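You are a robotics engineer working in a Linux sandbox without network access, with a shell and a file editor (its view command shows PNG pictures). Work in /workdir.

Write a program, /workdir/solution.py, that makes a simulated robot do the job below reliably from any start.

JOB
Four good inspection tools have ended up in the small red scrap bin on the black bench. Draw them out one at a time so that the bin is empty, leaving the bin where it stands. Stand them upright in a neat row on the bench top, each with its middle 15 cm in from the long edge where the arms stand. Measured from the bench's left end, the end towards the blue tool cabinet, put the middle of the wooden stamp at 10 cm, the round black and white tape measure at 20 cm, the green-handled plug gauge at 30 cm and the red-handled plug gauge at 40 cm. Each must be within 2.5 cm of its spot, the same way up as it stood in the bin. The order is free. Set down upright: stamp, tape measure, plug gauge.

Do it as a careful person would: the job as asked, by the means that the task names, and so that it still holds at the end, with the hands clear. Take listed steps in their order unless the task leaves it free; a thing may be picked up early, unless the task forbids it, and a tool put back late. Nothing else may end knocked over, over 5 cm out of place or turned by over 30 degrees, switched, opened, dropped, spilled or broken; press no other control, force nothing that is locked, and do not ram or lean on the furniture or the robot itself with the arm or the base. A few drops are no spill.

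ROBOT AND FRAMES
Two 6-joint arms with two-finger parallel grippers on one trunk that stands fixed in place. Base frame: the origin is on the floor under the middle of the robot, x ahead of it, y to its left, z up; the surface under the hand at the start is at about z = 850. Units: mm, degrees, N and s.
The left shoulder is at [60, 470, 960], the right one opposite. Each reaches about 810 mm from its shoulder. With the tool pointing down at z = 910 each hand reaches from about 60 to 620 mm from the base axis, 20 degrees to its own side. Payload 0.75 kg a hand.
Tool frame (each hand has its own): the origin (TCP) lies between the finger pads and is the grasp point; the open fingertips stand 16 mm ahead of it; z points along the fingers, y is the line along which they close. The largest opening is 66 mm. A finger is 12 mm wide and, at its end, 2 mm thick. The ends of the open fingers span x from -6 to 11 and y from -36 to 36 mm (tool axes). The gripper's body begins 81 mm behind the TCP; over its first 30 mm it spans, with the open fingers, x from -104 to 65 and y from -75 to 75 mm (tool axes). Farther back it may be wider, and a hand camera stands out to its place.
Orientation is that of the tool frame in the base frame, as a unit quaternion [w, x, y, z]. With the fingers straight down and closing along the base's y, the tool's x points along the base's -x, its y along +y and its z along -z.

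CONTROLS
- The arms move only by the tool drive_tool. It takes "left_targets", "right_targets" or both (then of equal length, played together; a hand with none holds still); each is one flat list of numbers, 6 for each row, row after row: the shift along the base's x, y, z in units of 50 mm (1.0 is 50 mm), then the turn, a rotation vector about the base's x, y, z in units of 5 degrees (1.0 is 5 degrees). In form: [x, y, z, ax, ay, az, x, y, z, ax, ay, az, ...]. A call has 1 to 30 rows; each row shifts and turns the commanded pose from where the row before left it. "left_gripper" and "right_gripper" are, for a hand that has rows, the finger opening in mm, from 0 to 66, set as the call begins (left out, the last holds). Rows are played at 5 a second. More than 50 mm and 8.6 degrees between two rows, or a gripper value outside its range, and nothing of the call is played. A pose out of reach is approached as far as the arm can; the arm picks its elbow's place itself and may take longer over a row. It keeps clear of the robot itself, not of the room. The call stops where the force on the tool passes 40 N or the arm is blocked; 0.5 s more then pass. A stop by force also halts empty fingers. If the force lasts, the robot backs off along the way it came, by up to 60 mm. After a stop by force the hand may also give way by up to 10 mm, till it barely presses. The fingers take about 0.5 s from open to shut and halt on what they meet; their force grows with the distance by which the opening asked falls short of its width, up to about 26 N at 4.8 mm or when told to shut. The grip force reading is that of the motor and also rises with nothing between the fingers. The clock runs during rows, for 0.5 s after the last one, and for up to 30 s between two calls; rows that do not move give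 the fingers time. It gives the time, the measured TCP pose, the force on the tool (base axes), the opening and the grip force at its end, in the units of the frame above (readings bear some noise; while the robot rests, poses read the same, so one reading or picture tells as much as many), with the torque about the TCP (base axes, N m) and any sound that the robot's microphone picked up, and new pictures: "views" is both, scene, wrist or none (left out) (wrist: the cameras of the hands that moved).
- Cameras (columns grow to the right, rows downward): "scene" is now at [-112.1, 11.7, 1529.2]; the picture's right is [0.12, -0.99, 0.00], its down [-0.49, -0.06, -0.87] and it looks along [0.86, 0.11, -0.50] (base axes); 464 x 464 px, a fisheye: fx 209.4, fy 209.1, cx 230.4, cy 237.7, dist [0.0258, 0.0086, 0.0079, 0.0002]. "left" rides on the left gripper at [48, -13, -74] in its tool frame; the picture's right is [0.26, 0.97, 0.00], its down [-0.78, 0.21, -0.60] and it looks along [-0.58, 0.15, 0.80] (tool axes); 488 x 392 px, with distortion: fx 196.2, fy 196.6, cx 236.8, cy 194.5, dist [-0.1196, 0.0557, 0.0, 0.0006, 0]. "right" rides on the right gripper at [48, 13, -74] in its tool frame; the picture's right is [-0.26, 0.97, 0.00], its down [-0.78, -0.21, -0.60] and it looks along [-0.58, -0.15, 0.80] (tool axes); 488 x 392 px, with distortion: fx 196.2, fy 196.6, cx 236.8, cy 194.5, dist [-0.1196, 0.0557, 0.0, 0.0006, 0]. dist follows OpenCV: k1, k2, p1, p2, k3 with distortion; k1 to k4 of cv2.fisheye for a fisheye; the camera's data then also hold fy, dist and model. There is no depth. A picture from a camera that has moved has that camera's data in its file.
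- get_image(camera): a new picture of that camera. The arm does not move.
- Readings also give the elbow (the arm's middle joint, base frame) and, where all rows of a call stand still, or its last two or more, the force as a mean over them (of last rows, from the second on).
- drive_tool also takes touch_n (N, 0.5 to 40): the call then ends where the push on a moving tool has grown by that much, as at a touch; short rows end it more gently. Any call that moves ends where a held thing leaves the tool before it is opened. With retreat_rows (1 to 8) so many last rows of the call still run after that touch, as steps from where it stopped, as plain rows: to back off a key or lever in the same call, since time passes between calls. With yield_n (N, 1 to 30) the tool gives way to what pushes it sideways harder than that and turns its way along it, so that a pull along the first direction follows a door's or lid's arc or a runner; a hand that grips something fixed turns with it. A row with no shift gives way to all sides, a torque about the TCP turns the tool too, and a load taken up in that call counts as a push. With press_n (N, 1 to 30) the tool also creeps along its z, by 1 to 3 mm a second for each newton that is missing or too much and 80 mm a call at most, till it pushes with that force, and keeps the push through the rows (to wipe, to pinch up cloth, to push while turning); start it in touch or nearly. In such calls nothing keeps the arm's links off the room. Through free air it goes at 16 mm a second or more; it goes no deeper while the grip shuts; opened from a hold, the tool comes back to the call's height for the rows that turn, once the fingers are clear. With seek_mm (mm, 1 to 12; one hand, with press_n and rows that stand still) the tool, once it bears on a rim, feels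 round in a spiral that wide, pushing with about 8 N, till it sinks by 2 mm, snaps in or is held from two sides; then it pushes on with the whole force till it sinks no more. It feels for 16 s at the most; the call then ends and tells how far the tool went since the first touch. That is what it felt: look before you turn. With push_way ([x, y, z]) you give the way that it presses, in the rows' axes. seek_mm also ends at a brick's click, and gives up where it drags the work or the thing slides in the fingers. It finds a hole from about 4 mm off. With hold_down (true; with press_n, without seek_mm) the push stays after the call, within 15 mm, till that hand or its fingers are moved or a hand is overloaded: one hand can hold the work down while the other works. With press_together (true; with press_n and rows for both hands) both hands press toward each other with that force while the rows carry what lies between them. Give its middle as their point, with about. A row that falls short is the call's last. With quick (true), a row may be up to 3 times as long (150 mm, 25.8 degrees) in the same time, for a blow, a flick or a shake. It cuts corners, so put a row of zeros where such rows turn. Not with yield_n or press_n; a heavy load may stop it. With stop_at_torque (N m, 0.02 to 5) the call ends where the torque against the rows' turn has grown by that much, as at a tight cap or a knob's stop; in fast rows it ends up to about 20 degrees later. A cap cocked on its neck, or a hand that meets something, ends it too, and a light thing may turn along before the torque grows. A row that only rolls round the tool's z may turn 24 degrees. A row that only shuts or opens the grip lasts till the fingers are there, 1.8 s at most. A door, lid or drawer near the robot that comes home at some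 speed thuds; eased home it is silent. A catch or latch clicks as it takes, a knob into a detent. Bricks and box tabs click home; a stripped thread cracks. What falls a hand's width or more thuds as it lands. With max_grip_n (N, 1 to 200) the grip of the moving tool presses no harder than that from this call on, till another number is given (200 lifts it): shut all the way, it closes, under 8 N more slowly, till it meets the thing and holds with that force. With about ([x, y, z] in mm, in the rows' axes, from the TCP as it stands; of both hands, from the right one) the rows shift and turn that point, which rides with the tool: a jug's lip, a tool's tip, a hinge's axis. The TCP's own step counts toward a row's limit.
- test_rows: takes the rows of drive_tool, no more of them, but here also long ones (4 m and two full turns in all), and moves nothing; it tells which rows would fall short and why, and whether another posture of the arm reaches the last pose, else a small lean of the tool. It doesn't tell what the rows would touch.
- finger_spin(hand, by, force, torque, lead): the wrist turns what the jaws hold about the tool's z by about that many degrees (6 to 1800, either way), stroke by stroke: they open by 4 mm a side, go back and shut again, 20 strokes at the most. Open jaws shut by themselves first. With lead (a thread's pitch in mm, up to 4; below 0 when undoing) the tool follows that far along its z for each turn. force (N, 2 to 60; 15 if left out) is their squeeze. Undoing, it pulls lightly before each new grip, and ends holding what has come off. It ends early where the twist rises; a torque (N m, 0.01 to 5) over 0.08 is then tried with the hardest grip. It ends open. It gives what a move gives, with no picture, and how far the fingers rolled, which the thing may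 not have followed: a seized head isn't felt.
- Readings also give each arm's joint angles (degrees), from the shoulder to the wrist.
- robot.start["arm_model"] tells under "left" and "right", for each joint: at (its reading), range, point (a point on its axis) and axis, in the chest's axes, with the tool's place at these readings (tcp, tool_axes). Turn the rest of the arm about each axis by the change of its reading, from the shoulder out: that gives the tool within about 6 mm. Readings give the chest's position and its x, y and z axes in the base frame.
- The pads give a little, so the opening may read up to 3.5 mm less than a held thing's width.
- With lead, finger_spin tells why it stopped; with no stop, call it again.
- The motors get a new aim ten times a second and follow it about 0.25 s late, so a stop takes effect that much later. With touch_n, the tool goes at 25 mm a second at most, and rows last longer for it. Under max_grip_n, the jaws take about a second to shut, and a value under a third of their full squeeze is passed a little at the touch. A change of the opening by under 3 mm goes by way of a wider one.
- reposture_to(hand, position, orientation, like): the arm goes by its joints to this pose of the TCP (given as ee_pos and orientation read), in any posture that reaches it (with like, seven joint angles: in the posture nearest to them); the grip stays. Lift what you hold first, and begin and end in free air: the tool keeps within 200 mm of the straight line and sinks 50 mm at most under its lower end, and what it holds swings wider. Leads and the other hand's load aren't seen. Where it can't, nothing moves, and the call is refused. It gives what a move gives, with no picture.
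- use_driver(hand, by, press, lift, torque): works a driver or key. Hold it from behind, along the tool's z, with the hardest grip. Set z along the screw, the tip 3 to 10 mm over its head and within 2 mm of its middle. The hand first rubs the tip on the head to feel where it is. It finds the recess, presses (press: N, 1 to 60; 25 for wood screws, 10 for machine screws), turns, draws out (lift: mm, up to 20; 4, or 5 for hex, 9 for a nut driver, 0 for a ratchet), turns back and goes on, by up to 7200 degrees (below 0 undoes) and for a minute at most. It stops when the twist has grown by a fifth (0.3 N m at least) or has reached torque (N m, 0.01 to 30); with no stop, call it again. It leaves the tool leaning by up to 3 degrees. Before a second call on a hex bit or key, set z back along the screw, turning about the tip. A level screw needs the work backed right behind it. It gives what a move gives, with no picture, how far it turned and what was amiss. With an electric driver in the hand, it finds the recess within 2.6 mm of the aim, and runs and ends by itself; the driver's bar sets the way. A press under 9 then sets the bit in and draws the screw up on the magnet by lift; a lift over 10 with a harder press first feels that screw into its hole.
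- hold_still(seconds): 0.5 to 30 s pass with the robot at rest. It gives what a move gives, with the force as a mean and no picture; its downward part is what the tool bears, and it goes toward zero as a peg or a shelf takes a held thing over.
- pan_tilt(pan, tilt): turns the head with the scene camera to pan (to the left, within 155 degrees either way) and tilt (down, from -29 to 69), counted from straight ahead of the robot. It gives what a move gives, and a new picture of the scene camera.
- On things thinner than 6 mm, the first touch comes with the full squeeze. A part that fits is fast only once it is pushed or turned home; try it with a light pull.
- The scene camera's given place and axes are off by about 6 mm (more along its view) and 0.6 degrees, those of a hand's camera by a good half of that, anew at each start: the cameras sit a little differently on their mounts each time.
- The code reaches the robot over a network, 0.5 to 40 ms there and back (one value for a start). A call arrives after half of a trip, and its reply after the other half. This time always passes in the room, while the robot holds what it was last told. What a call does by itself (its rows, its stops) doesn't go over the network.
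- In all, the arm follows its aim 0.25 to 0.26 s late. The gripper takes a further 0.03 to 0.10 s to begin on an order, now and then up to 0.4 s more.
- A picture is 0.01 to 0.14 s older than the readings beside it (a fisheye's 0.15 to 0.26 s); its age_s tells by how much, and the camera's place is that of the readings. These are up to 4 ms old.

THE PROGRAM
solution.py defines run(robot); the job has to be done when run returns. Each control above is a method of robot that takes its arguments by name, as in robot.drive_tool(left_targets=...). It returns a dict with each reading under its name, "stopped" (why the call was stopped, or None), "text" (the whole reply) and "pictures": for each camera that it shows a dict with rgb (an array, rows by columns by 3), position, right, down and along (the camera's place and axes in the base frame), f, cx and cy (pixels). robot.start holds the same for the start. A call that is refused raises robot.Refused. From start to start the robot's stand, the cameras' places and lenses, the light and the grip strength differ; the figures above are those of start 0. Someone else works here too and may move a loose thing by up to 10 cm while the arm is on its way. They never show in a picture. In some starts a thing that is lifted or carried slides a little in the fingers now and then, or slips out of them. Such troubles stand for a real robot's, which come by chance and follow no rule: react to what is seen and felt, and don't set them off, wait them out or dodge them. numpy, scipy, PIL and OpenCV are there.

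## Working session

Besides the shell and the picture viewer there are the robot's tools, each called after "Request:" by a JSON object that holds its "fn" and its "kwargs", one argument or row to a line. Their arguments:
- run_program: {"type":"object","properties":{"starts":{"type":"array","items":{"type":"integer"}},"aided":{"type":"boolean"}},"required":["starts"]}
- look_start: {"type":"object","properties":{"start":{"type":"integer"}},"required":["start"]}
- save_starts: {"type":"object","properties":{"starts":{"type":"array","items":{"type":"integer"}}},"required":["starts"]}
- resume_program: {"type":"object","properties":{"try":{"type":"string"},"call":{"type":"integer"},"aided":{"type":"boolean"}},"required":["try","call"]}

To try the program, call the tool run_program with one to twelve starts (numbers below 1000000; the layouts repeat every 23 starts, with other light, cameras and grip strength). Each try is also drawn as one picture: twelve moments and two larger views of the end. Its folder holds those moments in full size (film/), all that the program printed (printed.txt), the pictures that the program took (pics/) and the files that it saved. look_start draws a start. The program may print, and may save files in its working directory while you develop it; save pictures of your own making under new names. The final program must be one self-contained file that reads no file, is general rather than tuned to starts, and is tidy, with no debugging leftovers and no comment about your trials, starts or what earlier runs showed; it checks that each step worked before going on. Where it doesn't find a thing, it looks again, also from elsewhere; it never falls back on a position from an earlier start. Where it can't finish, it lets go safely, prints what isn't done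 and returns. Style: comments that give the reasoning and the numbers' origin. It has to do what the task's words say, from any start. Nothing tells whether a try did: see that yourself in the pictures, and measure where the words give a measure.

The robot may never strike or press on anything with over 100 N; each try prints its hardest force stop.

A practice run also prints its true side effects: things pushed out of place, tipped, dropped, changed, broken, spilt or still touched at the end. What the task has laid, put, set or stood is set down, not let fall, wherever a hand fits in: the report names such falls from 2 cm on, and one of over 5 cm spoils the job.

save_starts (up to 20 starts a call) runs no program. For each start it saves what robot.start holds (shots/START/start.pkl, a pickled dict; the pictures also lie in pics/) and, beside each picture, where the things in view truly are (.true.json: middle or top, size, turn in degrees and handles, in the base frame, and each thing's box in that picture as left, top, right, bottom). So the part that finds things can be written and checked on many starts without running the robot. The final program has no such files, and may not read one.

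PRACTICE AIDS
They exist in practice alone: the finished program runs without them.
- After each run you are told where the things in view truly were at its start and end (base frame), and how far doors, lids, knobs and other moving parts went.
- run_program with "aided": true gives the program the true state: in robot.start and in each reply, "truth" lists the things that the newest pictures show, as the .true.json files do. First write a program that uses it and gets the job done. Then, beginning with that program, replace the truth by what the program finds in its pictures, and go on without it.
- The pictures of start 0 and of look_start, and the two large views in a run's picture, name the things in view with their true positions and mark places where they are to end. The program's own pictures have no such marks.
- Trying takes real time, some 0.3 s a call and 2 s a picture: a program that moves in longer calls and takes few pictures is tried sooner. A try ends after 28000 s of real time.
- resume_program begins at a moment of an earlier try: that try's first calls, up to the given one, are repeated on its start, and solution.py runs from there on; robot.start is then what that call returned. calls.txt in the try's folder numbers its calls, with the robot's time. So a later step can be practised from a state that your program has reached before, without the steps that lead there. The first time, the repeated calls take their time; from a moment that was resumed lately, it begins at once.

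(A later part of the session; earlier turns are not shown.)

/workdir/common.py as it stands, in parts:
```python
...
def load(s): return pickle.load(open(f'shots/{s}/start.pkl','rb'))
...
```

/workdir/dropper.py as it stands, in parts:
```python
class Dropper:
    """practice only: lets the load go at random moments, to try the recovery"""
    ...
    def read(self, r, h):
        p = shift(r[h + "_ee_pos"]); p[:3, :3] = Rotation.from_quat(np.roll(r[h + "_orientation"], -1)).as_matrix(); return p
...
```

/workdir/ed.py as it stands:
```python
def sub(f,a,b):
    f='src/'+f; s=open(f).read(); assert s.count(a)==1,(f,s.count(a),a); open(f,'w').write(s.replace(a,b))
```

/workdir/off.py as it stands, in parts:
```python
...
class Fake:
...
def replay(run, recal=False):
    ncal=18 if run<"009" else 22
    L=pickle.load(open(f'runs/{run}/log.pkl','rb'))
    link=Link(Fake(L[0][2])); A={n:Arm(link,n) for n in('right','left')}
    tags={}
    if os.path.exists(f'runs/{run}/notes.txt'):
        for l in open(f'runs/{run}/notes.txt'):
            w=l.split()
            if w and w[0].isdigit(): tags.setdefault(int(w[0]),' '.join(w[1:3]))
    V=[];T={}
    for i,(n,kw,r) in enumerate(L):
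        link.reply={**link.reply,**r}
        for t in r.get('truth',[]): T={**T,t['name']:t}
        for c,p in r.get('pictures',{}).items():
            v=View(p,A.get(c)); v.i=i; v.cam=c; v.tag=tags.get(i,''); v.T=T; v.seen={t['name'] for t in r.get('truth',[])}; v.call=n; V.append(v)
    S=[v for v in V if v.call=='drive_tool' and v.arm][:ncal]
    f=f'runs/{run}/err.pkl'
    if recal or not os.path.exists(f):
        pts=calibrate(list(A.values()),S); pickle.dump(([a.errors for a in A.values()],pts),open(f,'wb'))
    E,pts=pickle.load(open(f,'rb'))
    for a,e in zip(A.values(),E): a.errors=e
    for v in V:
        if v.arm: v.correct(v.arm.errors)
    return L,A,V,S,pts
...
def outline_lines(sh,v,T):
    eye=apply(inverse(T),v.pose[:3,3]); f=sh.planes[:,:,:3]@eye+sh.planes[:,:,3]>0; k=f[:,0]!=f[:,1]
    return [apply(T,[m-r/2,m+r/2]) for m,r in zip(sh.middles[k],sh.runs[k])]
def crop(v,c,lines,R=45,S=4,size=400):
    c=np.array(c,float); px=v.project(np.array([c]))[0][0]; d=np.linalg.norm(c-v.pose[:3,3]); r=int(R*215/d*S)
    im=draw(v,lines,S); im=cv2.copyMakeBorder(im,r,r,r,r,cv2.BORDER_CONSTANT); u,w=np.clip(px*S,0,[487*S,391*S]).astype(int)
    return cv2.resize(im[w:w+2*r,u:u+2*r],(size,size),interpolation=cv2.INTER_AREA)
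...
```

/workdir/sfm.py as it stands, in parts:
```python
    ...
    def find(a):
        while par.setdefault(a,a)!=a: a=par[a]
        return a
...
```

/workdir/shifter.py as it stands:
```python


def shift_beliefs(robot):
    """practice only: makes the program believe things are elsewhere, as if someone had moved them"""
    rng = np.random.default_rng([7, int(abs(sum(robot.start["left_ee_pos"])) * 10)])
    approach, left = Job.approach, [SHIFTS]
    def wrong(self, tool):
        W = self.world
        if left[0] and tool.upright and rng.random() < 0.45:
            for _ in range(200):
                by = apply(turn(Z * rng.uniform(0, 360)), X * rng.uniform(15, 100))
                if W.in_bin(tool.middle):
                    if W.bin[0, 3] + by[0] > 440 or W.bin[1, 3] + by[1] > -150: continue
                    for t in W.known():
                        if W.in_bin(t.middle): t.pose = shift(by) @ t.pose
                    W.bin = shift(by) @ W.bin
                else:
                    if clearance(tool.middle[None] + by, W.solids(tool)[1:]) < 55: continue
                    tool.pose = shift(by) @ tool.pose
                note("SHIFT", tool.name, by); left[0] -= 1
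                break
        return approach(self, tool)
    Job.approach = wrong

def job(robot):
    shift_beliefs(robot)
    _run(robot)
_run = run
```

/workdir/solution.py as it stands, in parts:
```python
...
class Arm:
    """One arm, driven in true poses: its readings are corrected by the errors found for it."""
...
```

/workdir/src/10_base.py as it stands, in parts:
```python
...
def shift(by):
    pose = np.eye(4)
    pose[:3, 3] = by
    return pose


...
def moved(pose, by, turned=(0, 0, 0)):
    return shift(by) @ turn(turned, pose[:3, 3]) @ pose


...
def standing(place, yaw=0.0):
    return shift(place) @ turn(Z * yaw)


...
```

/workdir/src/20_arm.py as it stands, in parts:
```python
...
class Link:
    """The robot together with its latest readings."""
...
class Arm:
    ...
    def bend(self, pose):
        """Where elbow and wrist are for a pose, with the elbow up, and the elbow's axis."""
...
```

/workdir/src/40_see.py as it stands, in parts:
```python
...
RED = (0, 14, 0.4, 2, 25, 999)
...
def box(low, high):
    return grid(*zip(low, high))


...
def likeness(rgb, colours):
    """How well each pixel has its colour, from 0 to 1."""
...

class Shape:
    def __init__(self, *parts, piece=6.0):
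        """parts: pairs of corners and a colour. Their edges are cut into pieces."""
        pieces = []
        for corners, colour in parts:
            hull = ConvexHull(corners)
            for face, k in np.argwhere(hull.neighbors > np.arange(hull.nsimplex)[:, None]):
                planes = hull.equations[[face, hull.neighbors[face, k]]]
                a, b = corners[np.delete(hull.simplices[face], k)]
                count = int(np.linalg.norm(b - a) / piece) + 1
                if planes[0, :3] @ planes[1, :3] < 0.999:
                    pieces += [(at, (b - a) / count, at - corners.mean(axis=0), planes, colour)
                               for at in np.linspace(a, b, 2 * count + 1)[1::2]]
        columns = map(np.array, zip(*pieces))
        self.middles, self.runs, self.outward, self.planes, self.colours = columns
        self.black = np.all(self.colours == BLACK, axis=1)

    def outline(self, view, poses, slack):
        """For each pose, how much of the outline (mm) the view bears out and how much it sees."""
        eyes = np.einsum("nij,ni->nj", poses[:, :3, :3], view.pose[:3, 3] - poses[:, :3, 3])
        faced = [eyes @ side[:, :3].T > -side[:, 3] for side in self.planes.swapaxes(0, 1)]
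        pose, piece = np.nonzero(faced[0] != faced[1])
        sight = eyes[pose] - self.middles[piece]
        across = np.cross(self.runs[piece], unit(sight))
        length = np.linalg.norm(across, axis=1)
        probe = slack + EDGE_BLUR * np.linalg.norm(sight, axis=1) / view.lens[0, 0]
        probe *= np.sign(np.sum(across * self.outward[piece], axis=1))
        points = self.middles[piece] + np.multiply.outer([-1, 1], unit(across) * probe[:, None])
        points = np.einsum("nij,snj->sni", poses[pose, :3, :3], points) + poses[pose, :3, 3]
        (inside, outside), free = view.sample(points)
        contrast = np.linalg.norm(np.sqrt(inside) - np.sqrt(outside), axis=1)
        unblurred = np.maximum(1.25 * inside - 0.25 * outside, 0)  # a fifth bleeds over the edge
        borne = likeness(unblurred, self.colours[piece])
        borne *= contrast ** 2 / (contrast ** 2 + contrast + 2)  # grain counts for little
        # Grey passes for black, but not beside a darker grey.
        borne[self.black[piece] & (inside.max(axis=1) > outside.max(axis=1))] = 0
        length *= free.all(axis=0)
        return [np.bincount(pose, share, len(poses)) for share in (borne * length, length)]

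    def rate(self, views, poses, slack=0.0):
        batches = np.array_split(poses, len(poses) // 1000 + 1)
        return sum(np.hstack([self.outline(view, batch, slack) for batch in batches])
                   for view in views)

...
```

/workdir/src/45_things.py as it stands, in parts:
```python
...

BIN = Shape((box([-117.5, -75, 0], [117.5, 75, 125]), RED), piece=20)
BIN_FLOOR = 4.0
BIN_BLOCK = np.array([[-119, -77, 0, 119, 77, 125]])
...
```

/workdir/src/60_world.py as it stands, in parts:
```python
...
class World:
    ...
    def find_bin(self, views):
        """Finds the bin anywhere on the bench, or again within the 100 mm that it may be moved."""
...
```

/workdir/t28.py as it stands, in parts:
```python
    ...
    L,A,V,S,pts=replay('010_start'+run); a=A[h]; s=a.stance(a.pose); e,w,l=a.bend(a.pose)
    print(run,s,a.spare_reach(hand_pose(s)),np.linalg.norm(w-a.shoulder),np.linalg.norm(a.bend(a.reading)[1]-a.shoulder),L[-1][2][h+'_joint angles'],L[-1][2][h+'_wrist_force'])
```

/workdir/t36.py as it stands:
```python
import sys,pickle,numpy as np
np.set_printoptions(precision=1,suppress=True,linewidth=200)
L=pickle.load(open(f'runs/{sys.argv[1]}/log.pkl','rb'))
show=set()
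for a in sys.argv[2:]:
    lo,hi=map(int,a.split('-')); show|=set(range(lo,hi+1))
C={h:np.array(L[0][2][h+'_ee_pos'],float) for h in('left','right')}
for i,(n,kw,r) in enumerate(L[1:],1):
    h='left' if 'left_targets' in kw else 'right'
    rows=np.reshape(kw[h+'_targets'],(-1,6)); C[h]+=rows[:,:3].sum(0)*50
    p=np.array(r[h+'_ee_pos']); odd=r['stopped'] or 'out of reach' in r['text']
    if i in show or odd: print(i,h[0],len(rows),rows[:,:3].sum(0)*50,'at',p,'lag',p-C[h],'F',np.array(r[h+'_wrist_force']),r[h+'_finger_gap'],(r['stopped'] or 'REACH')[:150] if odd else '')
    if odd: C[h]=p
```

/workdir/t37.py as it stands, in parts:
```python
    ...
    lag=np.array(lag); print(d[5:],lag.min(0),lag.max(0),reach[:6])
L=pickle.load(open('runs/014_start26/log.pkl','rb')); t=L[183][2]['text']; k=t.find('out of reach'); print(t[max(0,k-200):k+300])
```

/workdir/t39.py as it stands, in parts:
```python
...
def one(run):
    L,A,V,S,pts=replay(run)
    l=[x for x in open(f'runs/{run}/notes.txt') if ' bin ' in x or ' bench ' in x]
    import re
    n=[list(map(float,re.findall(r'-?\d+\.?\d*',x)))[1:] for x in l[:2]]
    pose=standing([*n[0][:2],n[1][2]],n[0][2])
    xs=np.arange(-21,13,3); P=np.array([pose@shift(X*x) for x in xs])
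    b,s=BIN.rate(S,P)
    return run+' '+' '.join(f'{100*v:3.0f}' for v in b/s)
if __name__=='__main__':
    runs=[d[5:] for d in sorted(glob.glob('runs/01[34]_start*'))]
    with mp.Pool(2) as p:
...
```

```bash
cd /workdir && cat > t40.py <<'EOF'
from off import *
import re
run='013_start29'
L,A,V,S,pts=replay(run)
l=[x for x in open(f'runs/{run}/notes.txt') if ' bin ' in x or ' bench ' in x]
n=[list(map(float,re.findall(r'-?\d+\.?\d*',x)))[1:] for x in l[:2]]
pose=standing([*n[0][:2],n[1][2]],n[0][2])
ims=[crop(S[k],pose[:3,3]+Z*70,outline_lines(BIN,S[k],pose),R=150,S=2,size=400) for k in(0,1,6,8,9,12)]
cv2.imwrite('b.png',np.vstack([np.hstack(ims[:3]),np.hstack(ims[3:])])[...,::-1])
EOF
python t40.py
```

```text
(no output)
```

View /workdir/b.png

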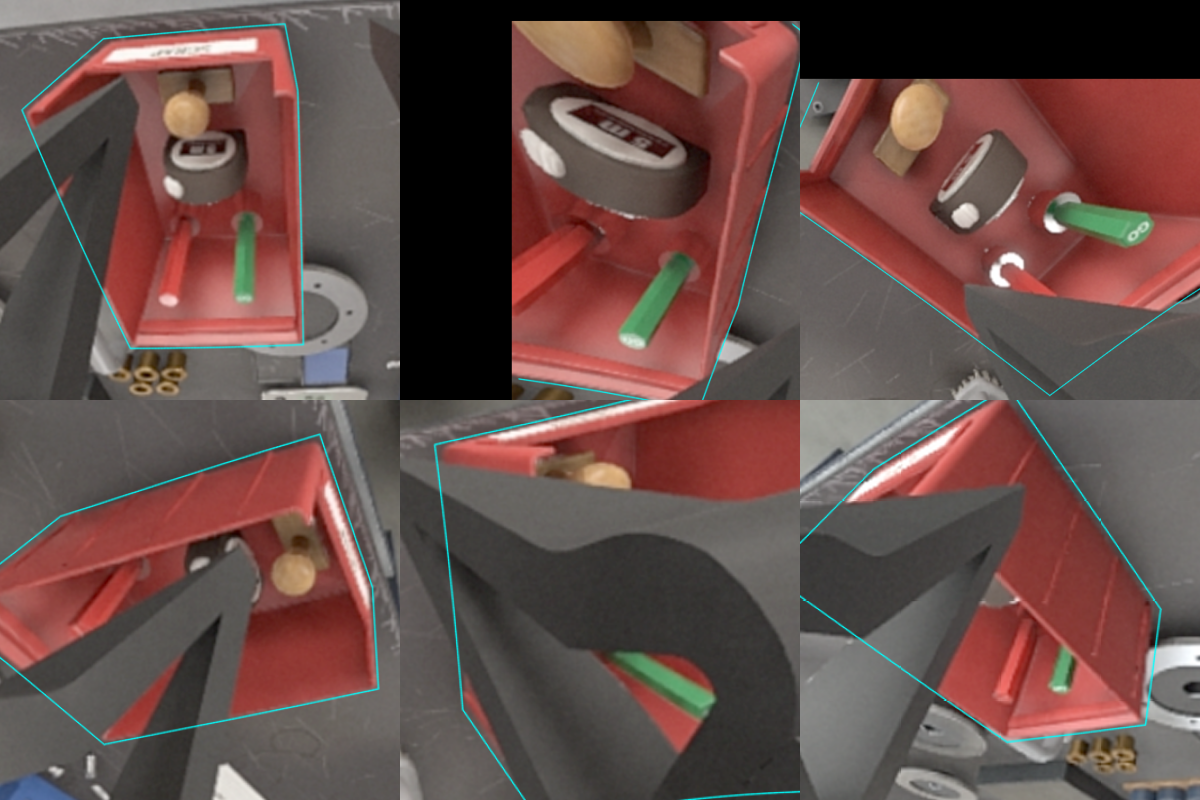

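```bash
cd /workdir && cat > t41.py <<'EOF'
from off import *
import off, re, inspect
import multiprocessing as mp
src=open('src/40_see.py').read().replace('class Shape','class Shape2').replace("        # Grey passes","        borne *= 1 - likeness(np.maximum(1.25 * outside - 0.25 * inside, 0), self.colours[piece])\n        # Grey passes")
exec(src,off.__dict__); Shape2=off.Shape2
def model(S,c,w,zf=80):
    return S((np.vstack([box([-117.5,-w,0],[117.5-(75-w),w,0]),box([-117.5,-75,zf],[-117.5,75,zf]),box([-117.5+c,-75,125],[117.5,75,125])]),RED),piece=20)
M={'box':BIN,'c40':model(Shape,40,75),'c40n':model(Shape2,40,75),'c40n72':model(Shape2,40,72),'c28n72':model(Shape2,28,72),'c52n72':model(Shape2,52,72)}
def one(run):
    L,A,V,S,pts=replay(run)
    l=[x for x in open(f'runs/{run}/notes.txt') if ' bin ' in x or ' bench ' in x]
    n=[list(map(float,re.findall(r'-?\d+\.?\d*',x))) for x in l[:4]]
    pose=standing([*n[0][1:3],n[1][3]],n[0][3])
    xs=np.arange(-21,13,3); P=np.array([pose@shift(X*x) for x in xs])
    C=[v for v in V if v.i<=n[3][0]][-2:]
    o=run
    for k,m in M.items():
        o+=f'\n {k:7}'
        for W in (S,C):
            b,s=m.rate(W,P); o+=' '.join(f'{100*v:2.0f}' for v in b/s)+' | '
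    return o
if __name__=='__main__':
    with mp.Pool(2) as p:
        for o in p.imap(one,['014_start13','014_start26','014_start38','014_start39']): print(o,flush=True)
EOF
time python t41.py
```

```text
014_start13
 box    30 33 34 36 36 39 40 44 38 35 32 28 | 45 52 52 54 52 44 49 53 48 40 46 45 | 
 c40    30 32 34 36 35 38 39 42 37 34 31 27 | 46 52 51 52 48 39 42 45 47 46 42 42 | 
 c40n   25 25 25 27 28 29 34 40 34 29 24 22 | 35 36 38 44 39 34 36 42 43 36 36 31 | 
 c40n72 34 34 34 35 35 36 42 52 46 39 32 30 | 31 32 33 40 33 28 31 38 37 29 28 22 | 
 c28n72 35 35 35 36 36 36 43 53 47 40 33 31 | 33 33 35 43 35 29 32 39 39 32 30 25 | 
 c52n72 32 32 32 34 34 35 41 51 45 38 32 30 | 28 29 31 38 32 25 28 35 35 27 27 19 | 
014_start26
 box    37 40 41 39 39 42 43 47 45 42 41 41 | 52 50 58 57 47 46 49 51 46 48 47 45 | 
 c40    37 40 41 40 39 41 43 46 44 42 39 38 | 49 49 55 52 44 41 43 49 49 49 46 42 | 
 c40n   32 33 35 35 36 39 42 45 42 34 32 32 | 38 39 48 46 39 38 40 46 44 39 33 33 | 
 c40n72 33 35 36 36 37 41 46 49 47 38 36 35 | 38 39 48 46 39 38 40 46 44 39 33 33 | 
 c28n72 35 36 37 37 38 42 47 50 47 39 36 35 | 40 42 50 47 40 40 41 49 45 39 33 34 | 
 c52n72 33 34 35 35 36 40 45 49 46 37 34 33 | 38 38 46 44 36 36 39 46 42 35 30 30 | 
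014_start38
 box    37 41 42 44 43 48 48 50 43 40 38 35 | 45 45 52 53 44 40 42 42 44 45 47 41 | 
 c40    36 40 42 44 42 47 47 49 43 40 38 34 | 43 42 49 50 41 38 40 41 47 48 45 40 | 
 c40n   31 32 34 36 35 38 44 47 41 35 31 30 | 36 36 41 44 38 36 37 39 43 36 35 33 | 
 c40n72 34 34 36 37 36 38 46 53 47 39 34 32 | 31 31 37 39 32 29 31 34 40 29 28 25 | 
 c28n72 36 35 37 38 36 39 47 54 48 40 34 33 | 34 33 38 40 33 31 31 37 41 30 29 27 | 
 c52n72 34 34 35 36 35 37 45 53 46 38 34 32 | 30 29 35 36 31 27 29 33 38 27 25 23 | 
014_start39
 box    34 35 38 40 41 41 42 47 43 39 38 35 | 47 51 50 54 54 44 49 54 52 44 41 40 | 
 c40    34 35 37 39 41 40 42 46 40 38 38 36 | 47 49 49 53 53 42 46 49 46 47 45 41 | 
 c40n   28 28 29 31 32 34 39 44 37 34 32 28 | 36 36 37 41 40 35 39 43 39 42 34 30 | 
 c40n72 29 30 31 32 33 35 41 48 43 39 36 30 | 34 34 34 41 39 32 37 44 37 42 32 26 | 
 c28n72 30 30 32 33 34 36 42 48 43 40 37 31 | 35 34 32 40 39 34 40 46 38 43 32 27 | 
 c52n72 28 29 30 31 32 34 40 47 42 38 35 30 | 33 32 31 39 37 31 36 43 35 39 29 24 | 
real	0m16.946s
user	0m22.215s
sys	0m2.166s
```

```bash
cd /workdir && sed -i "s/^M=.*/M={'72':model(Shape,28,72),'70':model(Shape,28,70),'n72':model(Shape2,28,72),'n70':model(Shape2,28,70),'n68':model(Shape2,28,68),'n70z90':model(Shape2,28,70,90)}/; s/for W in (S,C)/for W in (S,)/; s/'014_start39'\]/'014_start39','013_start29']/" t41.py && python t41.py
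```

```text
014_start13
 72     41 41 44 45 43 46 49 54 49 44 40 35 | 
 70     42 42 45 46 43 45 50 56 52 46 42 36 | 
 n72    35 35 35 36 36 36 43 53 47 40 33 31 | 
 n70    35 34 35 35 35 35 41 53 48 41 33 31 | 
 n68    33 32 32 33 33 33 39 50 47 40 32 30 | 
 n70z90 35 34 34 35 35 35 41 53 47 41 34 32 | 
014_start26
 72     40 43 44 42 43 45 49 52 50 47 43 41 | 
 70     40 42 43 41 41 44 48 52 50 47 43 41 | 
 n72    35 36 37 37 38 42 47 50 47 39 36 35 | 
 n70    33 35 35 35 36 40 45 49 46 38 36 34 | 
 n68    30 31 31 31 32 35 40 45 42 34 32 31 | 
 n70z90 33 35 36 35 36 40 45 49 46 39 37 34 | 
014_start38
 72     41 42 45 46 43 49 51 56 50 45 41 36 | 
 70     40 42 44 46 42 47 49 56 51 46 41 36 | 
 n72    36 35 37 38 36 39 47 54 48 40 34 33 | 
 n70    34 33 35 35 34 36 42 52 48 40 32 31 | 
 n68    28 28 29 30 29 31 36 45 42 35 28 27 | 
 n70z90 34 34 35 35 34 36 43 52 47 40 33 31 | 
014_start39
 72     39 38 42 44 45 44 47 52 47 45 44 41 | 
 70     39 39 42 44 44 44 47 53 49 47 45 42 | 
 n72    30 30 32 33 34 36 42 48 43 40 37 31 | 
 n70    28 28 29 30 31 32 38 46 42 38 35 29 | 
 n68    29 29 30 31 31 32 37 45 43 40 36 30 | 
 n70z90 28 28 29 30 30 32 38 46 42 36 33 32 | multiprocessing.pool.RemoteTraceback: 
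"""
Traceback (most recent call last):
  File "/workdir/t41.py", line 15, in one
    C=[v for v in V if v.i<=n[3][0]][-2:]
                            ~^^^
IndexError: list index out of range
"""

The above exception was the direct cause of the following exception:

Traceback (most recent call last):
  File "/workdir/t41.py", line 24, in <module>
    for o in p.imap(one,['014_start13','014_start26','014_start38','014_start39','013_start29']): print(o,flush=True)
             ~~~~~~^^^^^^^^^^^^^^^^^^^^^^^^^^^^^^^^^^^^^^^^^^^^^^^^^^^^^^^^^^^^^^^^^^^^^^^^^^^^^
IndexError: list index out of range
```

```bash
cd /workdir && python - <<'EOF'
from ed import sub
sub('40_see.py','''    def __init__(self, *parts, piece=6.0):
        """parts: pairs of corners and a colour. Their edges are cut into pieces."""
        pieces = []
''','''    def __init__(self, *parts, piece=6.0, stands_out=False):
        """parts: pairs of corners and a colour. Their edges are cut into pieces.
        stands_out: nothing behind the thing has its colour."""
        self.stands_out = stands_out
        pieces = []
''')
sub('40_see.py','''        unblurred = np.maximum(1.25 * inside - 0.25 * outside, 0)  # a fifth bleeds over the edge
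        borne = likeness(unblurred, self.colours[piece])
''','''        bleed = 0.25 * (inside - outside)  # what blur has carried across the edge
        borne = likeness(np.maximum(inside + bleed, 0), self.colours[piece])
        if self.stands_out:
            borne *= 1 - likeness(np.maximum(outside - bleed, 0), self.colours[piece])
''')
sub('45_things.py','''BIN = Shape((box([-117.5, -75, 0], [117.5, 75, 125]), RED), piece=20)
''','''BIN = Shape((np.vstack([box([-117.5, -72, 0], [114.5, 72, 0]),  # its foot,
                        box([-117.5, -75, 80], [-117.5, 75, 80]),  # the top of its low front
                        box([-89.5, -75, 125], [117.5, 75, 125])]), RED),  # and its rim
            piece=20, stands_out=True)
''')
EOF
cat > t42.py <<'EOF'
from off import *
import off, re
import multiprocessing as mp
def one(run):
    L,A,V,S,pts=replay(run)
    l=[x for x in open(f'runs/{run}/notes.txt')]
    n=[list(map(float,re.findall(r'-?\d+\.?\d*',x))) for x in l[:6]]
    W=World(); W.bench=standing(n[1][1:4],n[1][4]); got=[]
    off.note=lambda *a: got.append(a)
    W.find_bin(S)
    tools=np.mean([k[2:4] for k in n[2:6]],axis=0)-[8.75,0]
    return f'{run} old {np.subtract(n[0][1:3],tools)} {n[0][3]-n[1][4]:.1f} {n[0][4]} new {got[0][1]-tools} {got[0][2]-n[1][4]:.1f} {got[0][3]}'
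if __name__=='__main__':
    runs=[d[5:] for d in sorted(glob.glob('runs/01[34]_start*'))]
    with mp.Pool(2) as p:
        for o in p.imap(one,runs): print(o,flush=True)
EOF
time python t42.py
```

```text
013_start25 old [ 0.5 -0.3] -0.3 0.46 new [-0.3 -0.2] 0.0 0.52
013_start26 old [ 0.5 -0.2] 0.2 0.47 new [ 0.9 -0.2] 0.1 0.5
013_start27 old [-0.6  0.2] 0.4 0.46 new [-0.4  0.2] 0.2 0.54
013_start28 old [-0.2  0.1] -0.1 0.53 new [-0.4  0. ] 0.0 0.54
013_start29 old [ 0.7 -0.1] 0.2 0.37 new [ 0.5 -0.2] 0.2 0.46
013_start30 old [0.1 1.1] -0.3 0.49 new [0.2 0.3] -0.0 0.55
013_start31 old [-1.3  0.2] -0.1 0.44 new [-1.2  0.3] -0.1 0.49
013_start32 old [0.7 0.2] 0.1 0.5 new [1.  0.3] 0.0 0.53
013_start33 old [-0.6  0.2] -0.3 0.48 new [-0.4  0.1] 0.1 0.55
013_start34 old [-0.3 -0.2] -0.0 0.48 new [-1.  0.] 0.1 0.55
013_start35 old [ 0.2 -0. ] 0.3 0.45 new [0.9 0.2] 0.5 0.51
013_start36 old [-1.3  0.6] -0.2 0.43 new [-0.9  0.1] 0.2 0.52
014_start13 old [0.  0.8] 0.1 0.44 new [0.3 0.3] 0.3 0.53
014_start14 old [-0.7 -0.4] -0.1 0.47 new [-1.  -0.1] 0.1 0.54
014_start23 old [ 0.6 -0. ] 0.2 0.43 new [ 1. -0.] 0.2 0.49
014_start26 old [ 0.6 -0.2] 0.1 0.47 new [ 0.9 -0. ] 0.0 0.5
014_start32 old [ 0.4 -0.3] -0.0 0.48 new [ 0.1 -0.1] -0.2 0.53
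014_start37 old [ 1.1 -0.8] 0.1 0.48 new [ 0.9 -0.6] 0.3 0.53
014_start38 old [-0.2  0.1] -0.1 0.5 new [0.3 0.5] -0.1 0.55
014_start39 old [-1.2  0.4] -0.4 0.47 new [-0.8 -0.1] -0.4 0.49
real	1m48.928s
user	3m18.290s
sys	0m5.805s
```

```bash
cd /workdir && cat > buildsd.sh <<'EOF'
(cat src/*.py; echo "SHIFTS = $1"; echo "SEED, MOST, CHANCE_DROP = $2, $3, $4"; sed '/^def job/,$d' shifter.py; sed 's/    _run(Dropper(robot))/    shift_beliefs(robot); _run(Dropper(robot))/; s/>= 2 or/>= 3 or/' dropper.py; cat recorder.py) > solution.py
EOF
sh buildsd.sh 1 2 1 0.3 && python -c "import solution"
```

```text
(no output)
```

Request:
{"fn": "run_program", "kwargs": {
  "starts": [39,32,38,23,26,15,16,29],
  "aided": true
}}

```text
start 39: the program ran to its end; ended at 767 s after 416 calls; force stops 0; side effects: none; picture: runs/015_start39/film.png
truly, at the start (base frame, mm): rubber stamp middle [305.0, -170.0, 893.0], turned -90.0 degrees; bench front strip top [375.0, -450.0, 850.0], turned -90.0 degrees; tape measure middle [370.0, -170.0, 887.0], turned -90.0 degrees; green plug gauge middle [440.0, -140.0, 911.0], turned -90.0 degrees; red plug gauge middle [440.0, -200.0, 911.0], turned -90.0 degrees; scrap tray middle [380.0, -170.0, 912.0], turned -90.0 degrees; job card middle [580.0, 210.0, 851.0], turned -87.0 degrees; drilled flange middle [610.0, -100.0, 866.0], turned -145.0 degrees; bolt middle [695.0, 150.0, 857.0], turned -66.0 degrees; scrubbing brush middle [597.0, -325.0, 892.0], turned 0.0 degrees; bolt middle [725.0, 85.0, 857.0], turned -128.0 degrees
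truly, at the end (base frame, mm): rubber stamp middle [406.0, 300.0, 889.0], turned 90.0 degrees; bench front strip top [375.0, -450.0, 850.0], turned -90.0 degrees; tape measure middle [401.0, 199.0, 883.0], turned -90.0 degrees; green plug gauge middle [403.0, 102.0, 907.0], turned -40.0 degrees; red plug gauge middle [405.0, -2.0, 907.0], turned 3.0 degrees; scrap tray middle [380.0, -170.0, 912.0], turned -90.0 degrees; scrubbing brush middle [597.0, -325.0, 892.0], turned 0.0 degrees; turned flange middle [610.0, -550.0, 866.0], turned -100.0 degrees; washer middle [625.0, 335.0, 851.0], turned -90.0 degrees; job card middle [580.0, 210.0, 851.0], turned -87.0 degrees
truly, parts that move: parts scale tare button slides from 0 (shut) to 2 (open) mm: -0 at the start, -0 to -0 on the way, -0 at the end
solution.py:207: RuntimeWarning: invalid value encountered in arcsin
  tilts = np.degrees([np.arcsin(-pose[2, 0]), np.arctan2(pose[2, 1], -pose[2, 2])])

start 32: the program ran to its end; ended at 577 s after 309 calls; force stops 0; side effects: none; picture: runs/015_start32/film.png
truly, at the start (base frame, mm): rubber stamp middle [355.0, -170.0, 893.0], turned -90.0 degrees; bench front strip top [425.0, -450.0, 850.0], turned -90.0 degrees; tape measure middle [420.0, -170.0, 887.0], turned -90.0 degrees; green plug gauge middle [490.0, -140.0, 911.0], turned -90.0 degrees; red plug gauge middle [490.0, -200.0, 911.0], turned -90.0 degrees; scrap tray middle [430.0, -170.0, 912.0], turned -90.0 degrees; job card middle [630.0, 210.0, 851.0], turned -87.0 degrees
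truly, at the end (base frame, mm): rubber stamp middle [452.0, 298.0, 889.0], turned -90.0 degrees; bench front strip top [425.0, -450.0, 850.0], turned -90.0 degrees; tape measure middle [451.0, 199.0, 883.0], turned -90.0 degrees; green plug gauge middle [453.0, 100.0, 907.0], turned -106.0 degrees; red plug gauge middle [447.0, 1.0, 907.0], turned -13.0 degrees; scrap tray middle [430.0, -170.0, 912.0], turned -90.0 degrees; scrubbing brush middle [647.0, -325.0, 892.0], turned 0.0 degrees
truly, parts that move: parts scale tare button slides from 0 (shut) to 2 (open) mm: -0 at the start, -0 to -0 on the way, -0 at the end

start 38: the program ran to its end; ended at 764 s after 414 calls; force stops 0; side effects: go gauge tipped; picture: runs/015_start38/film.png
truly, at the start (base frame, mm): rubber stamp middle [255.0, -170.0, 893.0], turned -90.0 degrees; bench front strip top [325.0, -450.0, 850.0], turned -90.0 degrees; tape measure middle [320.0, -170.0, 887.0], turned -90.0 degrees; green plug gauge middle [390.0, -140.0, 911.0], turned -90.0 degrees; red plug gauge middle [390.0, -200.0, 911.0], turned -90.0 degrees; scrap tray middle [330.0, -170.0, 912.0], turned -90.0 degrees; drilled flange middle [560.0, -100.0, 866.0], turned -145.0 degrees; scrubbing brush middle [547.0, -325.0, 892.0], turned 0.0 degrees; job card middle [530.0, 210.0, 851.0], turned -87.0 degrees; bronze bush middle [700.0, -275.0, 864.0], turned -90.0 degrees; ink pad middle [718.0, -90.0, 858.0], turned -180.0 degrees; bolt middle [645.0, 150.0, 857.0], turned -66.0 degrees; bronze bush middle [700.0, -317.0, 864.0], turned -70.0 degrees
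truly, at the end (base frame, mm): rubber stamp middle [353.0, 300.0, 889.0], turned 90.0 degrees; bench front strip top [325.0, -450.0, 850.0], turned -90.0 degrees; tape measure middle [352.0, 199.0, 883.0], turned -88.0 degrees; green plug gauge middle [247.0, -85.0, 863.0], turned -80.0 degrees; red plug gauge middle [351.0, 3.0, 907.0], turned -58.0 degrees; scrap tray middle [332.0, -172.0, 912.0], turned -89.0 degrees; drilled flange middle [560.0, -100.0, 866.0], turned -145.0 degrees; scrubbing brush middle [547.0, -325.0, 892.0], turned 0.0 degrees; job card middle [530.0, 210.0, 851.0], turned -87.0 degrees; bolt middle [645.0, 150.0, 857.0], turned -66.0 degrees; bolt middle [675.0, 85.0, 857.0], turned -128.0 degrees

start 23: the program ran to its end; ended at 605 s after 338 calls; force stops 0; side effects: none; picture: runs/015_start23/film.png
truly, at the start (base frame, mm): rubber stamp middle [355.0, -170.0, 893.0], turned -90.0 degrees; bench front strip top [425.0, -450.0, 850.0], turned -90.0 degrees; tape measure middle [420.0, -170.0, 887.0], turned -90.0 degrees; green plug gauge middle [490.0, -140.0, 911.0], turned -90.0 degrees; red plug gauge middle [490.0, -200.0, 911.0], turned -90.0 degrees; scrap tray middle [430.0, -170.0, 912.0], turned -90.0 degrees; job card middle [630.0, 210.0, 851.0], turned -87.0 degrees; drilled flange middle [660.0, -100.0, 866.0], turned -145.0 degrees; scrubbing brush middle [647.0, -325.0, 892.0], turned 0.0 degrees; washer middle [675.0, 335.0, 851.0], turned -90.0 degrees
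truly, at the end (base frame, mm): rubber stamp middle [453.0, 299.0, 889.0], turned 93.0 degrees; bench front strip top [425.0, -450.0, 850.0], turned -90.0 degrees; tape measure middle [453.0, 199.0, 883.0], turned -88.0 degrees; green plug gauge middle [452.0, 99.0, 907.0], turned -165.0 degrees; red plug gauge middle [452.0, 0.0, 907.0], turned -28.0 degrees; scrap tray middle [430.0, -170.0, 912.0], turned -90.0 degrees; scrubbing brush middle [647.0, -325.0, 892.0], turned 0.0 degrees
truly, parts that move: parts scale tare button slides from 0 (shut) to 2 (open) mm: -0 at the start, -0 to -0 on the way, -0 at the end

start 26: the program ran to its end; ended at 681 s after 383 calls; force stops 0; side effects: none; picture: runs/015_start26/film.png
truly, at the start (base frame, mm): rubber stamp middle [355.0, -170.0, 893.0], turned -90.0 degrees; bench front strip top [425.0, -450.0, 850.0], turned -90.0 degrees; tape measure middle [420.0, -170.0, 887.0], turned -90.0 degrees; green plug gauge middle [490.0, -140.0, 911.0], turned -90.0 degrees; red plug gauge middle [490.0, -200.0, 911.0], turned -90.0 degrees; scrap tray middle [430.0, -170.0, 912.0], turned -90.0 degrees; job card middle [630.0, 210.0, 851.0], turned -87.0 degrees; drilled flange middle [660.0, -100.0, 866.0], turned -145.0 degrees; scrubbing brush middle [647.0, -325.0, 892.0], turned 0.0 degrees
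truly, at the end (base frame, mm): rubber stamp middle [453.0, 302.0, 889.0], turned 90.0 degrees; bench front strip top [425.0, -450.0, 850.0], turned -90.0 degrees; tape measure middle [455.0, 201.0, 883.0], turned 91.0 degrees; green plug gauge middle [453.0, 101.0, 907.0], turned -127.0 degrees; red plug gauge middle [453.0, 0.0, 907.0], turned -29.0 degrees; scrap tray middle [430.0, -170.0, 912.0], turned -90.0 degrees
truly, parts that move: parts scale tare button slides from 0 (shut) to 2 (open) mm: -0 at the start, -0 to -0 on the way, -0 at the end

start 15: the program ran to its end; ended at 483 s after 280 calls; force stops 0; side effects: none; picture: runs/015_start15/film.png
truly, at the start (base frame, mm): rubber stamp middle [255.0, -170.0, 893.0], turned -90.0 degrees; bench front strip top [325.0, -450.0, 850.0], turned -90.0 degrees; tape measure middle [320.0, -170.0, 887.0], turned -90.0 degrees; green plug gauge middle [390.0, -140.0, 911.0], turned -90.0 degrees; red plug gauge middle [390.0, -200.0, 911.0], turned -90.0 degrees; scrap tray middle [330.0, -170.0, 912.0], turned -90.0 degrees; drilled flange middle [560.0, -100.0, 866.0], turned -145.0 degrees; job card middle [530.0, 210.0, 851.0], turned -87.0 degrees; scrubbing brush middle [547.0, -325.0, 892.0], turned 0.0 degrees; bolt middle [645.0, 150.0, 857.0], turned -66.0 degrees
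truly, at the end (base frame, mm): rubber stamp middle [352.0, 297.0, 889.0], turned 90.0 degrees; bench front strip top [325.0, -450.0, 850.0], turned -90.0 degrees; tape measure middle [348.0, 203.0, 883.0], turned -88.0 degrees; green plug gauge middle [346.0, 101.0, 907.0], turned -59.0 degrees; red plug gauge middle [349.0, 5.0, 907.0], turned 4.0 degrees; scrap tray middle [330.0, -170.0, 912.0], turned -90.0 degrees; scrubbing brush middle [547.0, -325.0, 892.0], turned 0.0 degrees; turned flange middle [560.0, -550.0, 866.0], turned -100.0 degrees; washer middle [575.0, 335.0, 851.0], turned -90.0 degrees; job card middle [530.0, 210.0, 851.0], turned -87.0 degrees
truly, parts that move: parts scale tare button slides from 0 (shut) to 2 (open) mm: -0 at the start, -0 to -0 on the way, -0 at the end

start 16: the program ran to its end; ended at 684 s after 377 calls; force stops 0; side effects: none; picture: runs/015_start16/film.png
truly, at the start (base frame, mm): rubber stamp middle [305.0, -170.0, 893.0], turned -90.0 degrees; bench front strip top [375.0, -450.0, 850.0], turned -90.0 degrees; tape measure middle [370.0, -170.0, 887.0], turned -90.0 degrees; green plug gauge middle [440.0, -140.0, 911.0], turned -90.0 degrees; red plug gauge middle [440.0, -200.0, 911.0], turned -90.0 degrees; scrap tray middle [380.0, -170.0, 912.0], turned -90.0 degrees; job card middle [580.0, 210.0, 851.0], turned -87.0 degrees; drilled flange middle [610.0, -100.0, 866.0], turned -145.0 degrees; scrubbing brush middle [597.0, -325.0, 892.0], turned 0.0 degrees; bolt middle [695.0, 150.0, 857.0], turned -66.0 degrees; bolt middle [725.0, 85.0, 857.0], turned -128.0 degrees
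truly, at the end (base frame, mm): rubber stamp middle [402.0, 301.0, 889.0], turned 90.0 degrees; bench front strip top [375.0, -450.0, 850.0], turned -90.0 degrees; tape measure middle [400.0, 196.0, 883.0], turned -89.0 degrees; green plug gauge middle [401.0, 101.0, 907.0], turned -67.0 degrees; red plug gauge middle [402.0, -3.0, 907.0], turned 5.0 degrees; scrap tray middle [380.0, -170.0, 912.0], turned -90.0 degrees; scrubbing brush middle [597.0, -325.0, 892.0], turned 0.0 degrees; turned flange middle [610.0, -550.0, 866.0], turned -100.0 degrees
truly, parts that move: parts scale tare button slides from 0 (shut) to 2 (open) mm: -0 at the start, -0 to -0 on the way, -0 at the end

start 29: the program ran to its end; ended at 2035 s after 906 calls; force stops 7, the hardest at 43 N; side effects: scrap tray was pushed out of place; picture: runs/015_start29/film.png
truly, at the start (base frame, mm): rubber stamp middle [355.0, -170.0, 893.0], turned -90.0 degrees; bench front strip top [425.0, -450.0, 850.0], turned -90.0 degrees; tape measure middle [420.0, -170.0, 887.0], turned -90.0 degrees; green plug gauge middle [490.0, -140.0, 911.0], turned -90.0 degrees; red plug gauge middle [490.0, -200.0, 911.0], turned -90.0 degrees; scrap tray middle [430.0, -170.0, 912.0], turned -90.0 degrees; drilled flange middle [660.0, -100.0, 866.0], turned -145.0 degrees; job card middle [630.0, 210.0, 851.0], turned -87.0 degrees
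truly, at the end (base frame, mm): rubber stamp middle [456.0, 300.0, 889.0], turned 90.0 degrees; bench front strip top [425.0, -450.0, 850.0], turned -90.0 degrees; tape measure middle [396.0, -106.0, 887.0], turned -96.0 degrees; green plug gauge middle [450.0, 95.0, 907.0], turned -16.0 degrees; red plug gauge middle [459.0, -142.0, 911.0], turned -104.0 degrees; drilled flange middle [660.0, -100.0, 866.0], turned -145.0 degrees; scrap tray middle [408.0, -98.0, 912.0], turned -104.0 degrees; scrubbing brush middle [647.0, -325.0, 892.0], turned 0.0 degrees; ink pad middle [818.0, -90.0, 858.0], turned -180.0 degrees; bolt middle [775.0, 85.0, 857.0], turned -128.0 degrees; bolt middle [835.0, 65.0, 857.0], turned -75.0 degrees; turned flange middle [660.0, -550.0, 866.0], turned -100.0 degrees; bolt middle [745.0, 150.0, 857.0], turned -66.0 degrees; job card middle [630.0, 210.0, 851.0], turned -87.0 degrees; bolt middle [815.0, 160.0, 857.0], turned -98.0 degrees
truly, parts that move: parts scale tare button slides from 0 (shut) to 2 (open) mm: -0 at the start, -0 to -0 on the way, -0 at the end
```

```bash
cd /workdir; python drops.py 015; sed -n '20,75p' runs/015_start29/notes.txt | cut -c1-150;  python t36.py 015_start29 0-0 | cut -c1-230 | head -12
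```

```text
start16 -50 165 green own [ 489 -132  989] -> ([486, -143, 911], 0) | 0 0.47 | ok
start23 0 121 green own [ 464 -112 1093] -> ([482, -133, 911], 0) | 0 0.43 | ok
start26 0 108 stamp own [ 356 -173 1066] -> ([354, -168, 893], 0) | 0 0.56 | ok
start29 0 125 green own [ 486 -141  981] -> ([484, -141, 1025], 1) | 0 0.43 |  it is not w
start32 0 91 stamp own [358  -4 928] -> ([370, -28, 889], 0) | 0 0.54 | ok
start38 -100 104 stamp own [ 342 -166  950] -> ([353, -171, 893], 0) | 0 0.54 | ok
start38 -100 230 green REAL [464 -13 995] -> ([347, -85, 863], 95) | 0 0.15 | ok
start39 -50 197 green own [424  66 956] -> ([388, 141, 863], 95) | 95 0.64 | ok
start39 -50 255 red p REAL [ 494 -188 1060] -> ([486, -203, 911], 0) | 0 0.41 | ok
90 held stamp [-1.3  1.3 -1. ] [1.2 0.5 0. ] 0.39
93 held stamp [-1.6 -1.   2.3] [-1.2  2.4 -0.7] 0.47
104 down stamp -5.1 5.0 24.7
109 found stamp 18 [453.6 300.6 849.7] 0 0 0.58
109 plan green right 58 [ 490.4 -137.   933.7   54.5   15.    -0. ] 7 [355.6 -19.8 929.7  60.   15.   -0. ]
113 found green 18 [ 490.4 -137.4  853.7] 5 0 0.37
113 found green 110 [ 490.5 -137.4  853.7] 5 0 0.37
118 found green 18 [ 490.1 -138.   853.7] 7 0 0.35
118 found green 110 [ 490.1 -137.9  853.7] 7 0 0.35
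123 DROP [485.7, -142.0, 956.4]
125 PRINT green plug gauge: the right arm was stopped: the held thing left the tool
128 held green [ -3.9  -1.4 -38.4] [ 0.2 -0.1 -0.9] 0.46
129 !! None {'right hand out of reach, approached as far as the arm can': 'row 2 (row 2: the arm is stretched; short by 10.0 mm and 0.0 degrees)'}
130 !! None {'right hand out of reach, approached as far as the arm can': 'row 1 (row 1: the arm is stretched; short by 9.0 mm and 0.0 degrees)'}
131 !! None {'right hand out of reach, approached as far as the arm can': 'row 1 (row 1: the arm is stretched; short by 9.0 mm and 0.0 degrees)'}
132 !! None {'right hand out of reach, approached as far as the arm can': 'row 1 (row 1: the arm is stretched; short by 11.0 mm and 0.0 degrees)'}
133 held green [-0.   0.1  0. ] [ 0.  -0.   0.1] 0.42
142 down green 16.6 11.7 15.1
146 found green 18 [362.6 -44.1 849.7] -15 0 0.22
146 found green 110 [345.9 -52.6 849.7] 5 0 0.31
146 PRINT green plug gauge: it is not where it should be
152 found green 130 [343.5 -52.9 849.7] 4 0 0.43
152 plan green left 17 [343.5 -52.9 921.7 -56.   30.    0. ] 18 [450.5 100.2 921.7 -45.   30.    0. ]
156 found green 18 [345.3 -58.1 849.7] 0 0 0.43
161 found green 18 [346.1 -57.8 849.7] 5 0 0.48
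163 !! stopped in row 3 (left hand): the force on the tool passed its limit at 41 N (the readings are from after the stop); the commanded pose is now 
163 PRINT green plug gauge: the left arm was stopped: stopped in row 3 (left hand): the force on the tool passed its limit at 41 N (the readings are f
164 !! None {'stops so far': '1, the hardest at 41 N'}
165 !! None {'stops so far': '1, the hardest at 41 N'}
166 !! None {'stops so far': '1, the hardest at 41 N'}
167 !! None {'stops so far': '1, the hardest at 41 N'}
168 !! None {'stops so far': '1, the hardest at 41 N'}
169 !! None {'stops so far': '1, the hardest at 41 N'}
170 !! None {'stops so far': '1, the hardest at 41 N'}
171 !! None {'stops so far': '1, the hardest at 41 N'}
172 !! None {'stops so far': '1, the hardest at 41 N'}
172 found green 130 [344.5 -53.7 849.7] -30 0 0.37
173 !! None {'stops so far': '1, the hardest at 41 N'}
174 !! None {'stops so far': '1, the hardest at 41 N'}
175 !! None {'stops so far': '1, the hardest at 41 N'}
176 !! None {'stops so far': '1, the hardest at 41 N'}
177 !! None {'stops so far': '1, the hardest at 41 N'}
178 !! None {'stops so far': '1, the hardest at 41 N'}
178 found green 130 [343.7 -54.2 849.7] 0 0 0.32
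179 !! None {'stops so far': '1, the hardest at 41 N'}
180 !! None {'stops so far': '1, the hardest at 41 N'}
181 !! None {'stops so far': '1, the hardest at 41 N'}
182 !! None {'stops so far': '1, the hardest at 41 N'}
183 !! None {'stops so far': '1, the hardest at 41 N'}
184 !! None {'stops so far': '1, the hardest at 41 N'}
185 !! None {'stops so far': '1, the hardest at 41 N'}
185 found green 130 [343.7 -56.5 849.7] 20 0 0.31
186 !! None {'stops so far': '1, the hardest at 41 N'}
187 !! None {'stops so far': '1, the hardest at 41 N'}
188 !! None {'stops so far': '1, the hardest at 41 N'}
189 !! None {'stops so far': '1, the hardest at 41 N'}
129 r 4 [ 0.  0. 39.] at [ 487.6 -139.6 1102.2] lag [ -0.4   1.2 -30.5] F [-12.3  -8.4  -8. ] 16.8 REACH
130 r 3 [-0.3 -0.  30.4] at [ 487.6 -139.8 1103.3] lag [  0.3  -0.2 -29.3] F [-8.5 -5.2 -4.5] 16.8 REACH
131 r 3 [-0.3  0.1 29.3] at [ 486.6 -140.3 1104.5] lag [ -0.7  -0.7 -28.1] F [-7.5 -4.4 -4.1] 16.8 REACH
132 r 19 [-130.5  119.   -86.9] at [ 486.  -141.  1106.5] lag [ 129.9 -119.7   88.9] F [-3.9 -3.2 -1.7] 16.8 REACH
163 l 3 [  1.    6.1 -29.7] at [341.9 -68.  954.8] lag [ -3.5 -14.4  62.4] F [-2.5  4.7 -1.7] 30.7 stopped in row 3 (left hand): the force on the tool passed its limit at 41 N (the readings are from after the stop); the commanded 
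268 l 3 [ -0.6   5.5 -29. ] at [343.  -68.3 954.2] lag [  1.8 -12.8  65.9] F [-3.   3.1 -1.1] 30.7 stopped in row 3 (left hand): the force on the tool passed its limit at 40 N (the readings are from after the stop); the commanded 
373 l 3 [ -0.3   6.5 -29. ] at [343.  -68.9 954.2] lag [ -1.5 -14.9  69.5] F [-5.6  9.8 -3.3] 30.7 stopped in row 3 (left hand): the force on the tool passed its limit at 43 N (the readings are from after the stop); the commanded 
479 l 3 [ -1.1   6.4 -29. ] at [343.7 -68.7 954. ] lag [  1.4 -13.5  67.8] F [-4.5  7.6 -3.8] 30.7 stopped in row 3 (left hand): the force on the tool passed its limit at 42 N (the readings are from after the stop); the commanded 
584 l 3 [  1.1   5.  -28.9] at [341.6 -68.  953.8] lag [ -2.7 -13.7  67.5] F [-2.3  2.6 -1.8] 30.7 stopped in row 3 (left hand): the force on the tool passed its limit at 40 N (the readings are from after the stop); the commanded 
689 l 3 [ -1.3   8.5 -27.9] at [343.7 -69.4 953.4] lag [  4.3 -13.9  66.8] F [-7.4 12.8 -4.3] 30.7 stopped in row 3 (left hand): the force on the tool passed its limit at 40 N (the readings are from after the stop); the commanded 
794 l 3 [ -1.3   5.9 -29.3] at [344.3 -67.7 954.3] lag [  2.4 -15.1  68.9] F [-3.4  7.8 -3.9] 30.7 stopped in row 3 (left hand): the force on the tool passed its limit at 41 N (the readings are from after the stop); the commanded 
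```

```bash
cd /workdir && cat > t43.py <<'EOF'
from off import *
for d in sorted(glob.glob('runs/01[345]_start*')):
    L=pickle.load(open(d+'/log.pkl','rb'))
    link=Link(Fake(L[0][2])); A={n:Arm(link,n) for n in('right','left')}; ok={'left':1,'right':1}; top=(0,0); out=[]; F=(0,0,0)
    for i,(n,kw,r) in enumerate(L[1:],1):
        h='left' if 'left_targets' in kw else 'right'; a=A[h]; link.reply={**link.reply,**r}
        sp=[]
        for row in np.reshape(kw[h+'_targets'],(-1,6)):
            a.command=moved(a.command,row[:3]*50,row[3:]*5); sp.append(np.linalg.norm(a.bend(a.command)[1]-a.shoulder))
        rs=np.linalg.norm(a.bend(a.reading)[1]-a.shoulder)
        if ok[h] and 'out of reach' in r['text']:
            t=r['text']; k=t.find('can: row'); out.append((i,np.round(sp[-12:]),round(rs),r[h+'_joint angles'][3],t[k+5:k+75]))
        if r['stopped'] or 'out of reach' in r['text']: ok[h]=0
        if ok[h]: top=max(top,(round(max(sp)),i)); F=max(F,(round(np.linalg.norm(r[h+'_wrist_force'])),i,round(rs)))
    print(d[5:],top,F,*out)
EOF
python t43.py; python t36.py 015_start29 126-128 133-136 | head -11 | cut -c1-120
```

```text
013_start25 (594, 174) (28, 181, 547)
013_start26 (598, 186) (32, 217, 580)
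013_start27 (597, 57) (34, 126, 586)
013_start28 (596, 170) (33, 129, 582)
013_start29 (597, 185) (38, 202, 589)
013_start30 (601, 57) (27, 232, 580)
013_start31 (595, 202) (30, 205, 548)
013_start32 (598, 179) (34, 116, 581)
013_start33 (602, 57) (32, 75, 580)
013_start34 (593, 208) (30, 117, 576)
013_start35 (599, 57) (32, 257, 586)
013_start36 (598, 57) (31, 131, 584)
014_start13 (599, 169) (36, 213, 593)
014_start14 (601, 88) (28, 241, 551)
014_start23 (601, 58) (36, 115, 591) (210, array([577., 583., 587., 592., 597., 602., 607., 612., 617., 618., 621., 622.]), 606, 14.6, 'row 7 (row 7: the arm is stretched; short by 10.0 mm and 1.0 degrees)\n')
014_start26 (602, 78) (36, 153, 591) (183, array([596., 598., 598., 597., 597., 598., 600., 602., 603., 605., 606., 608.]), 606, 15.6, 'row 30 (row 30: the arm is stretched; short by 4.0 mm and 6.0 degrees)')
014_start32 (588, 324) (30, 189, 583)
014_start37 (598, 78) (30, 284, 595)
014_start38 (590, 232) (29, 210, 432)
014_start39 (601, 58) (30, 78, 576)
015_start15 (589, 218) (29, 245, 544)
015_start16 (599, 233) (28, 317, 600)
015_start23 (601, 59) (32, 251, 566) (280, array([577., 578., 580., 581., 583., 585., 587., 594., 602., 609., 612., 615.]), 606, 15.5, 'row 26 (row 26: joint 5 at its end (1 is at the shoulder); short by 3.')
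015_start26 (596, 173) (33, 347, 569)
015_start29 (602, 57) (36, 127, 601) (129, array([602., 608., 614., 619.]), 605, 15.9, 'row 2 (row 2: the arm is stretched; short by 10.0 mm and 0.0 degrees)\n')
015_start32 (594, 265) (34, 262, 593)
015_start38 (593, 172) (30, 172, 594)
015_start39 (601, 57) (29, 62, 566)
126 r 4 [0. 0. 0.] at [ 486.1 -141.   980.8] lag [-1.9 -0.2  0.7] F [-6.2 -3.9 -0.7] 17.0 
127 r 10 [  0.    0.  113.6] at [ 487.6 -139.6 1093.4] lag [-0.4  1.2 -0.3] F [-25.2 -18.  -18.4] 17.0 
128 r 1 [0. 0. 0.] at [ 487.5 -139.7 1093.7] lag [-0.5  1.1 -0. ] F [-24.8 -17.4 -18.4] 17.0 
129 r 4 [ 0.  0. 39.] at [ 487.6 -139.6 1102.2] lag [ -0.4   1.2 -30.5] F [-12.3  -8.4  -8. ] 16.8 REACH
130 r 3 [-0.3 -0.  30.4] at [ 487.6 -139.8 1103.3] lag [  0.3  -0.2 -29.3] F [-8.5 -5.2 -4.5] 16.8 REACH
131 r 3 [-0.3  0.1 29.3] at [ 486.6 -140.3 1104.5] lag [ -0.7  -0.7 -28.1] F [-7.5 -4.4 -4.1] 16.8 REACH
132 r 19 [-130.5  119.   -86.9] at [ 486.  -141.  1106.5] lag [ 129.9 -119.7   88.9] F [-3.9 -3.2 -1.7] 16.8 REACH
133 r 1 [0. 0. 0.] at [ 485.9 -141.  1106.7] lag [-0.1  0.   0.2] F [-4.  -3.3 -1.6] 16.8 
134 r 17 [-118.3  107.4 -110.7] at [372.9 -37.9 990.3] lag [ 5.2 -4.3 -5.5] F [16.7 15.2  9. ] 15.1 
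135 r 2 [-15.   15.1   6.4] at [351.5 -22.7 991.7] lag [ -1.2  -4.2 -10.5] F [ 1.2 -1.8 -3.3] 15.1 
136 r 1 [ 4.4  1.4 -7.9] at [353.6 -17.7 989.9] lag [-3.5 -0.6 -4.4] F [ 8.9 17.4  9.5] 15.1 
```

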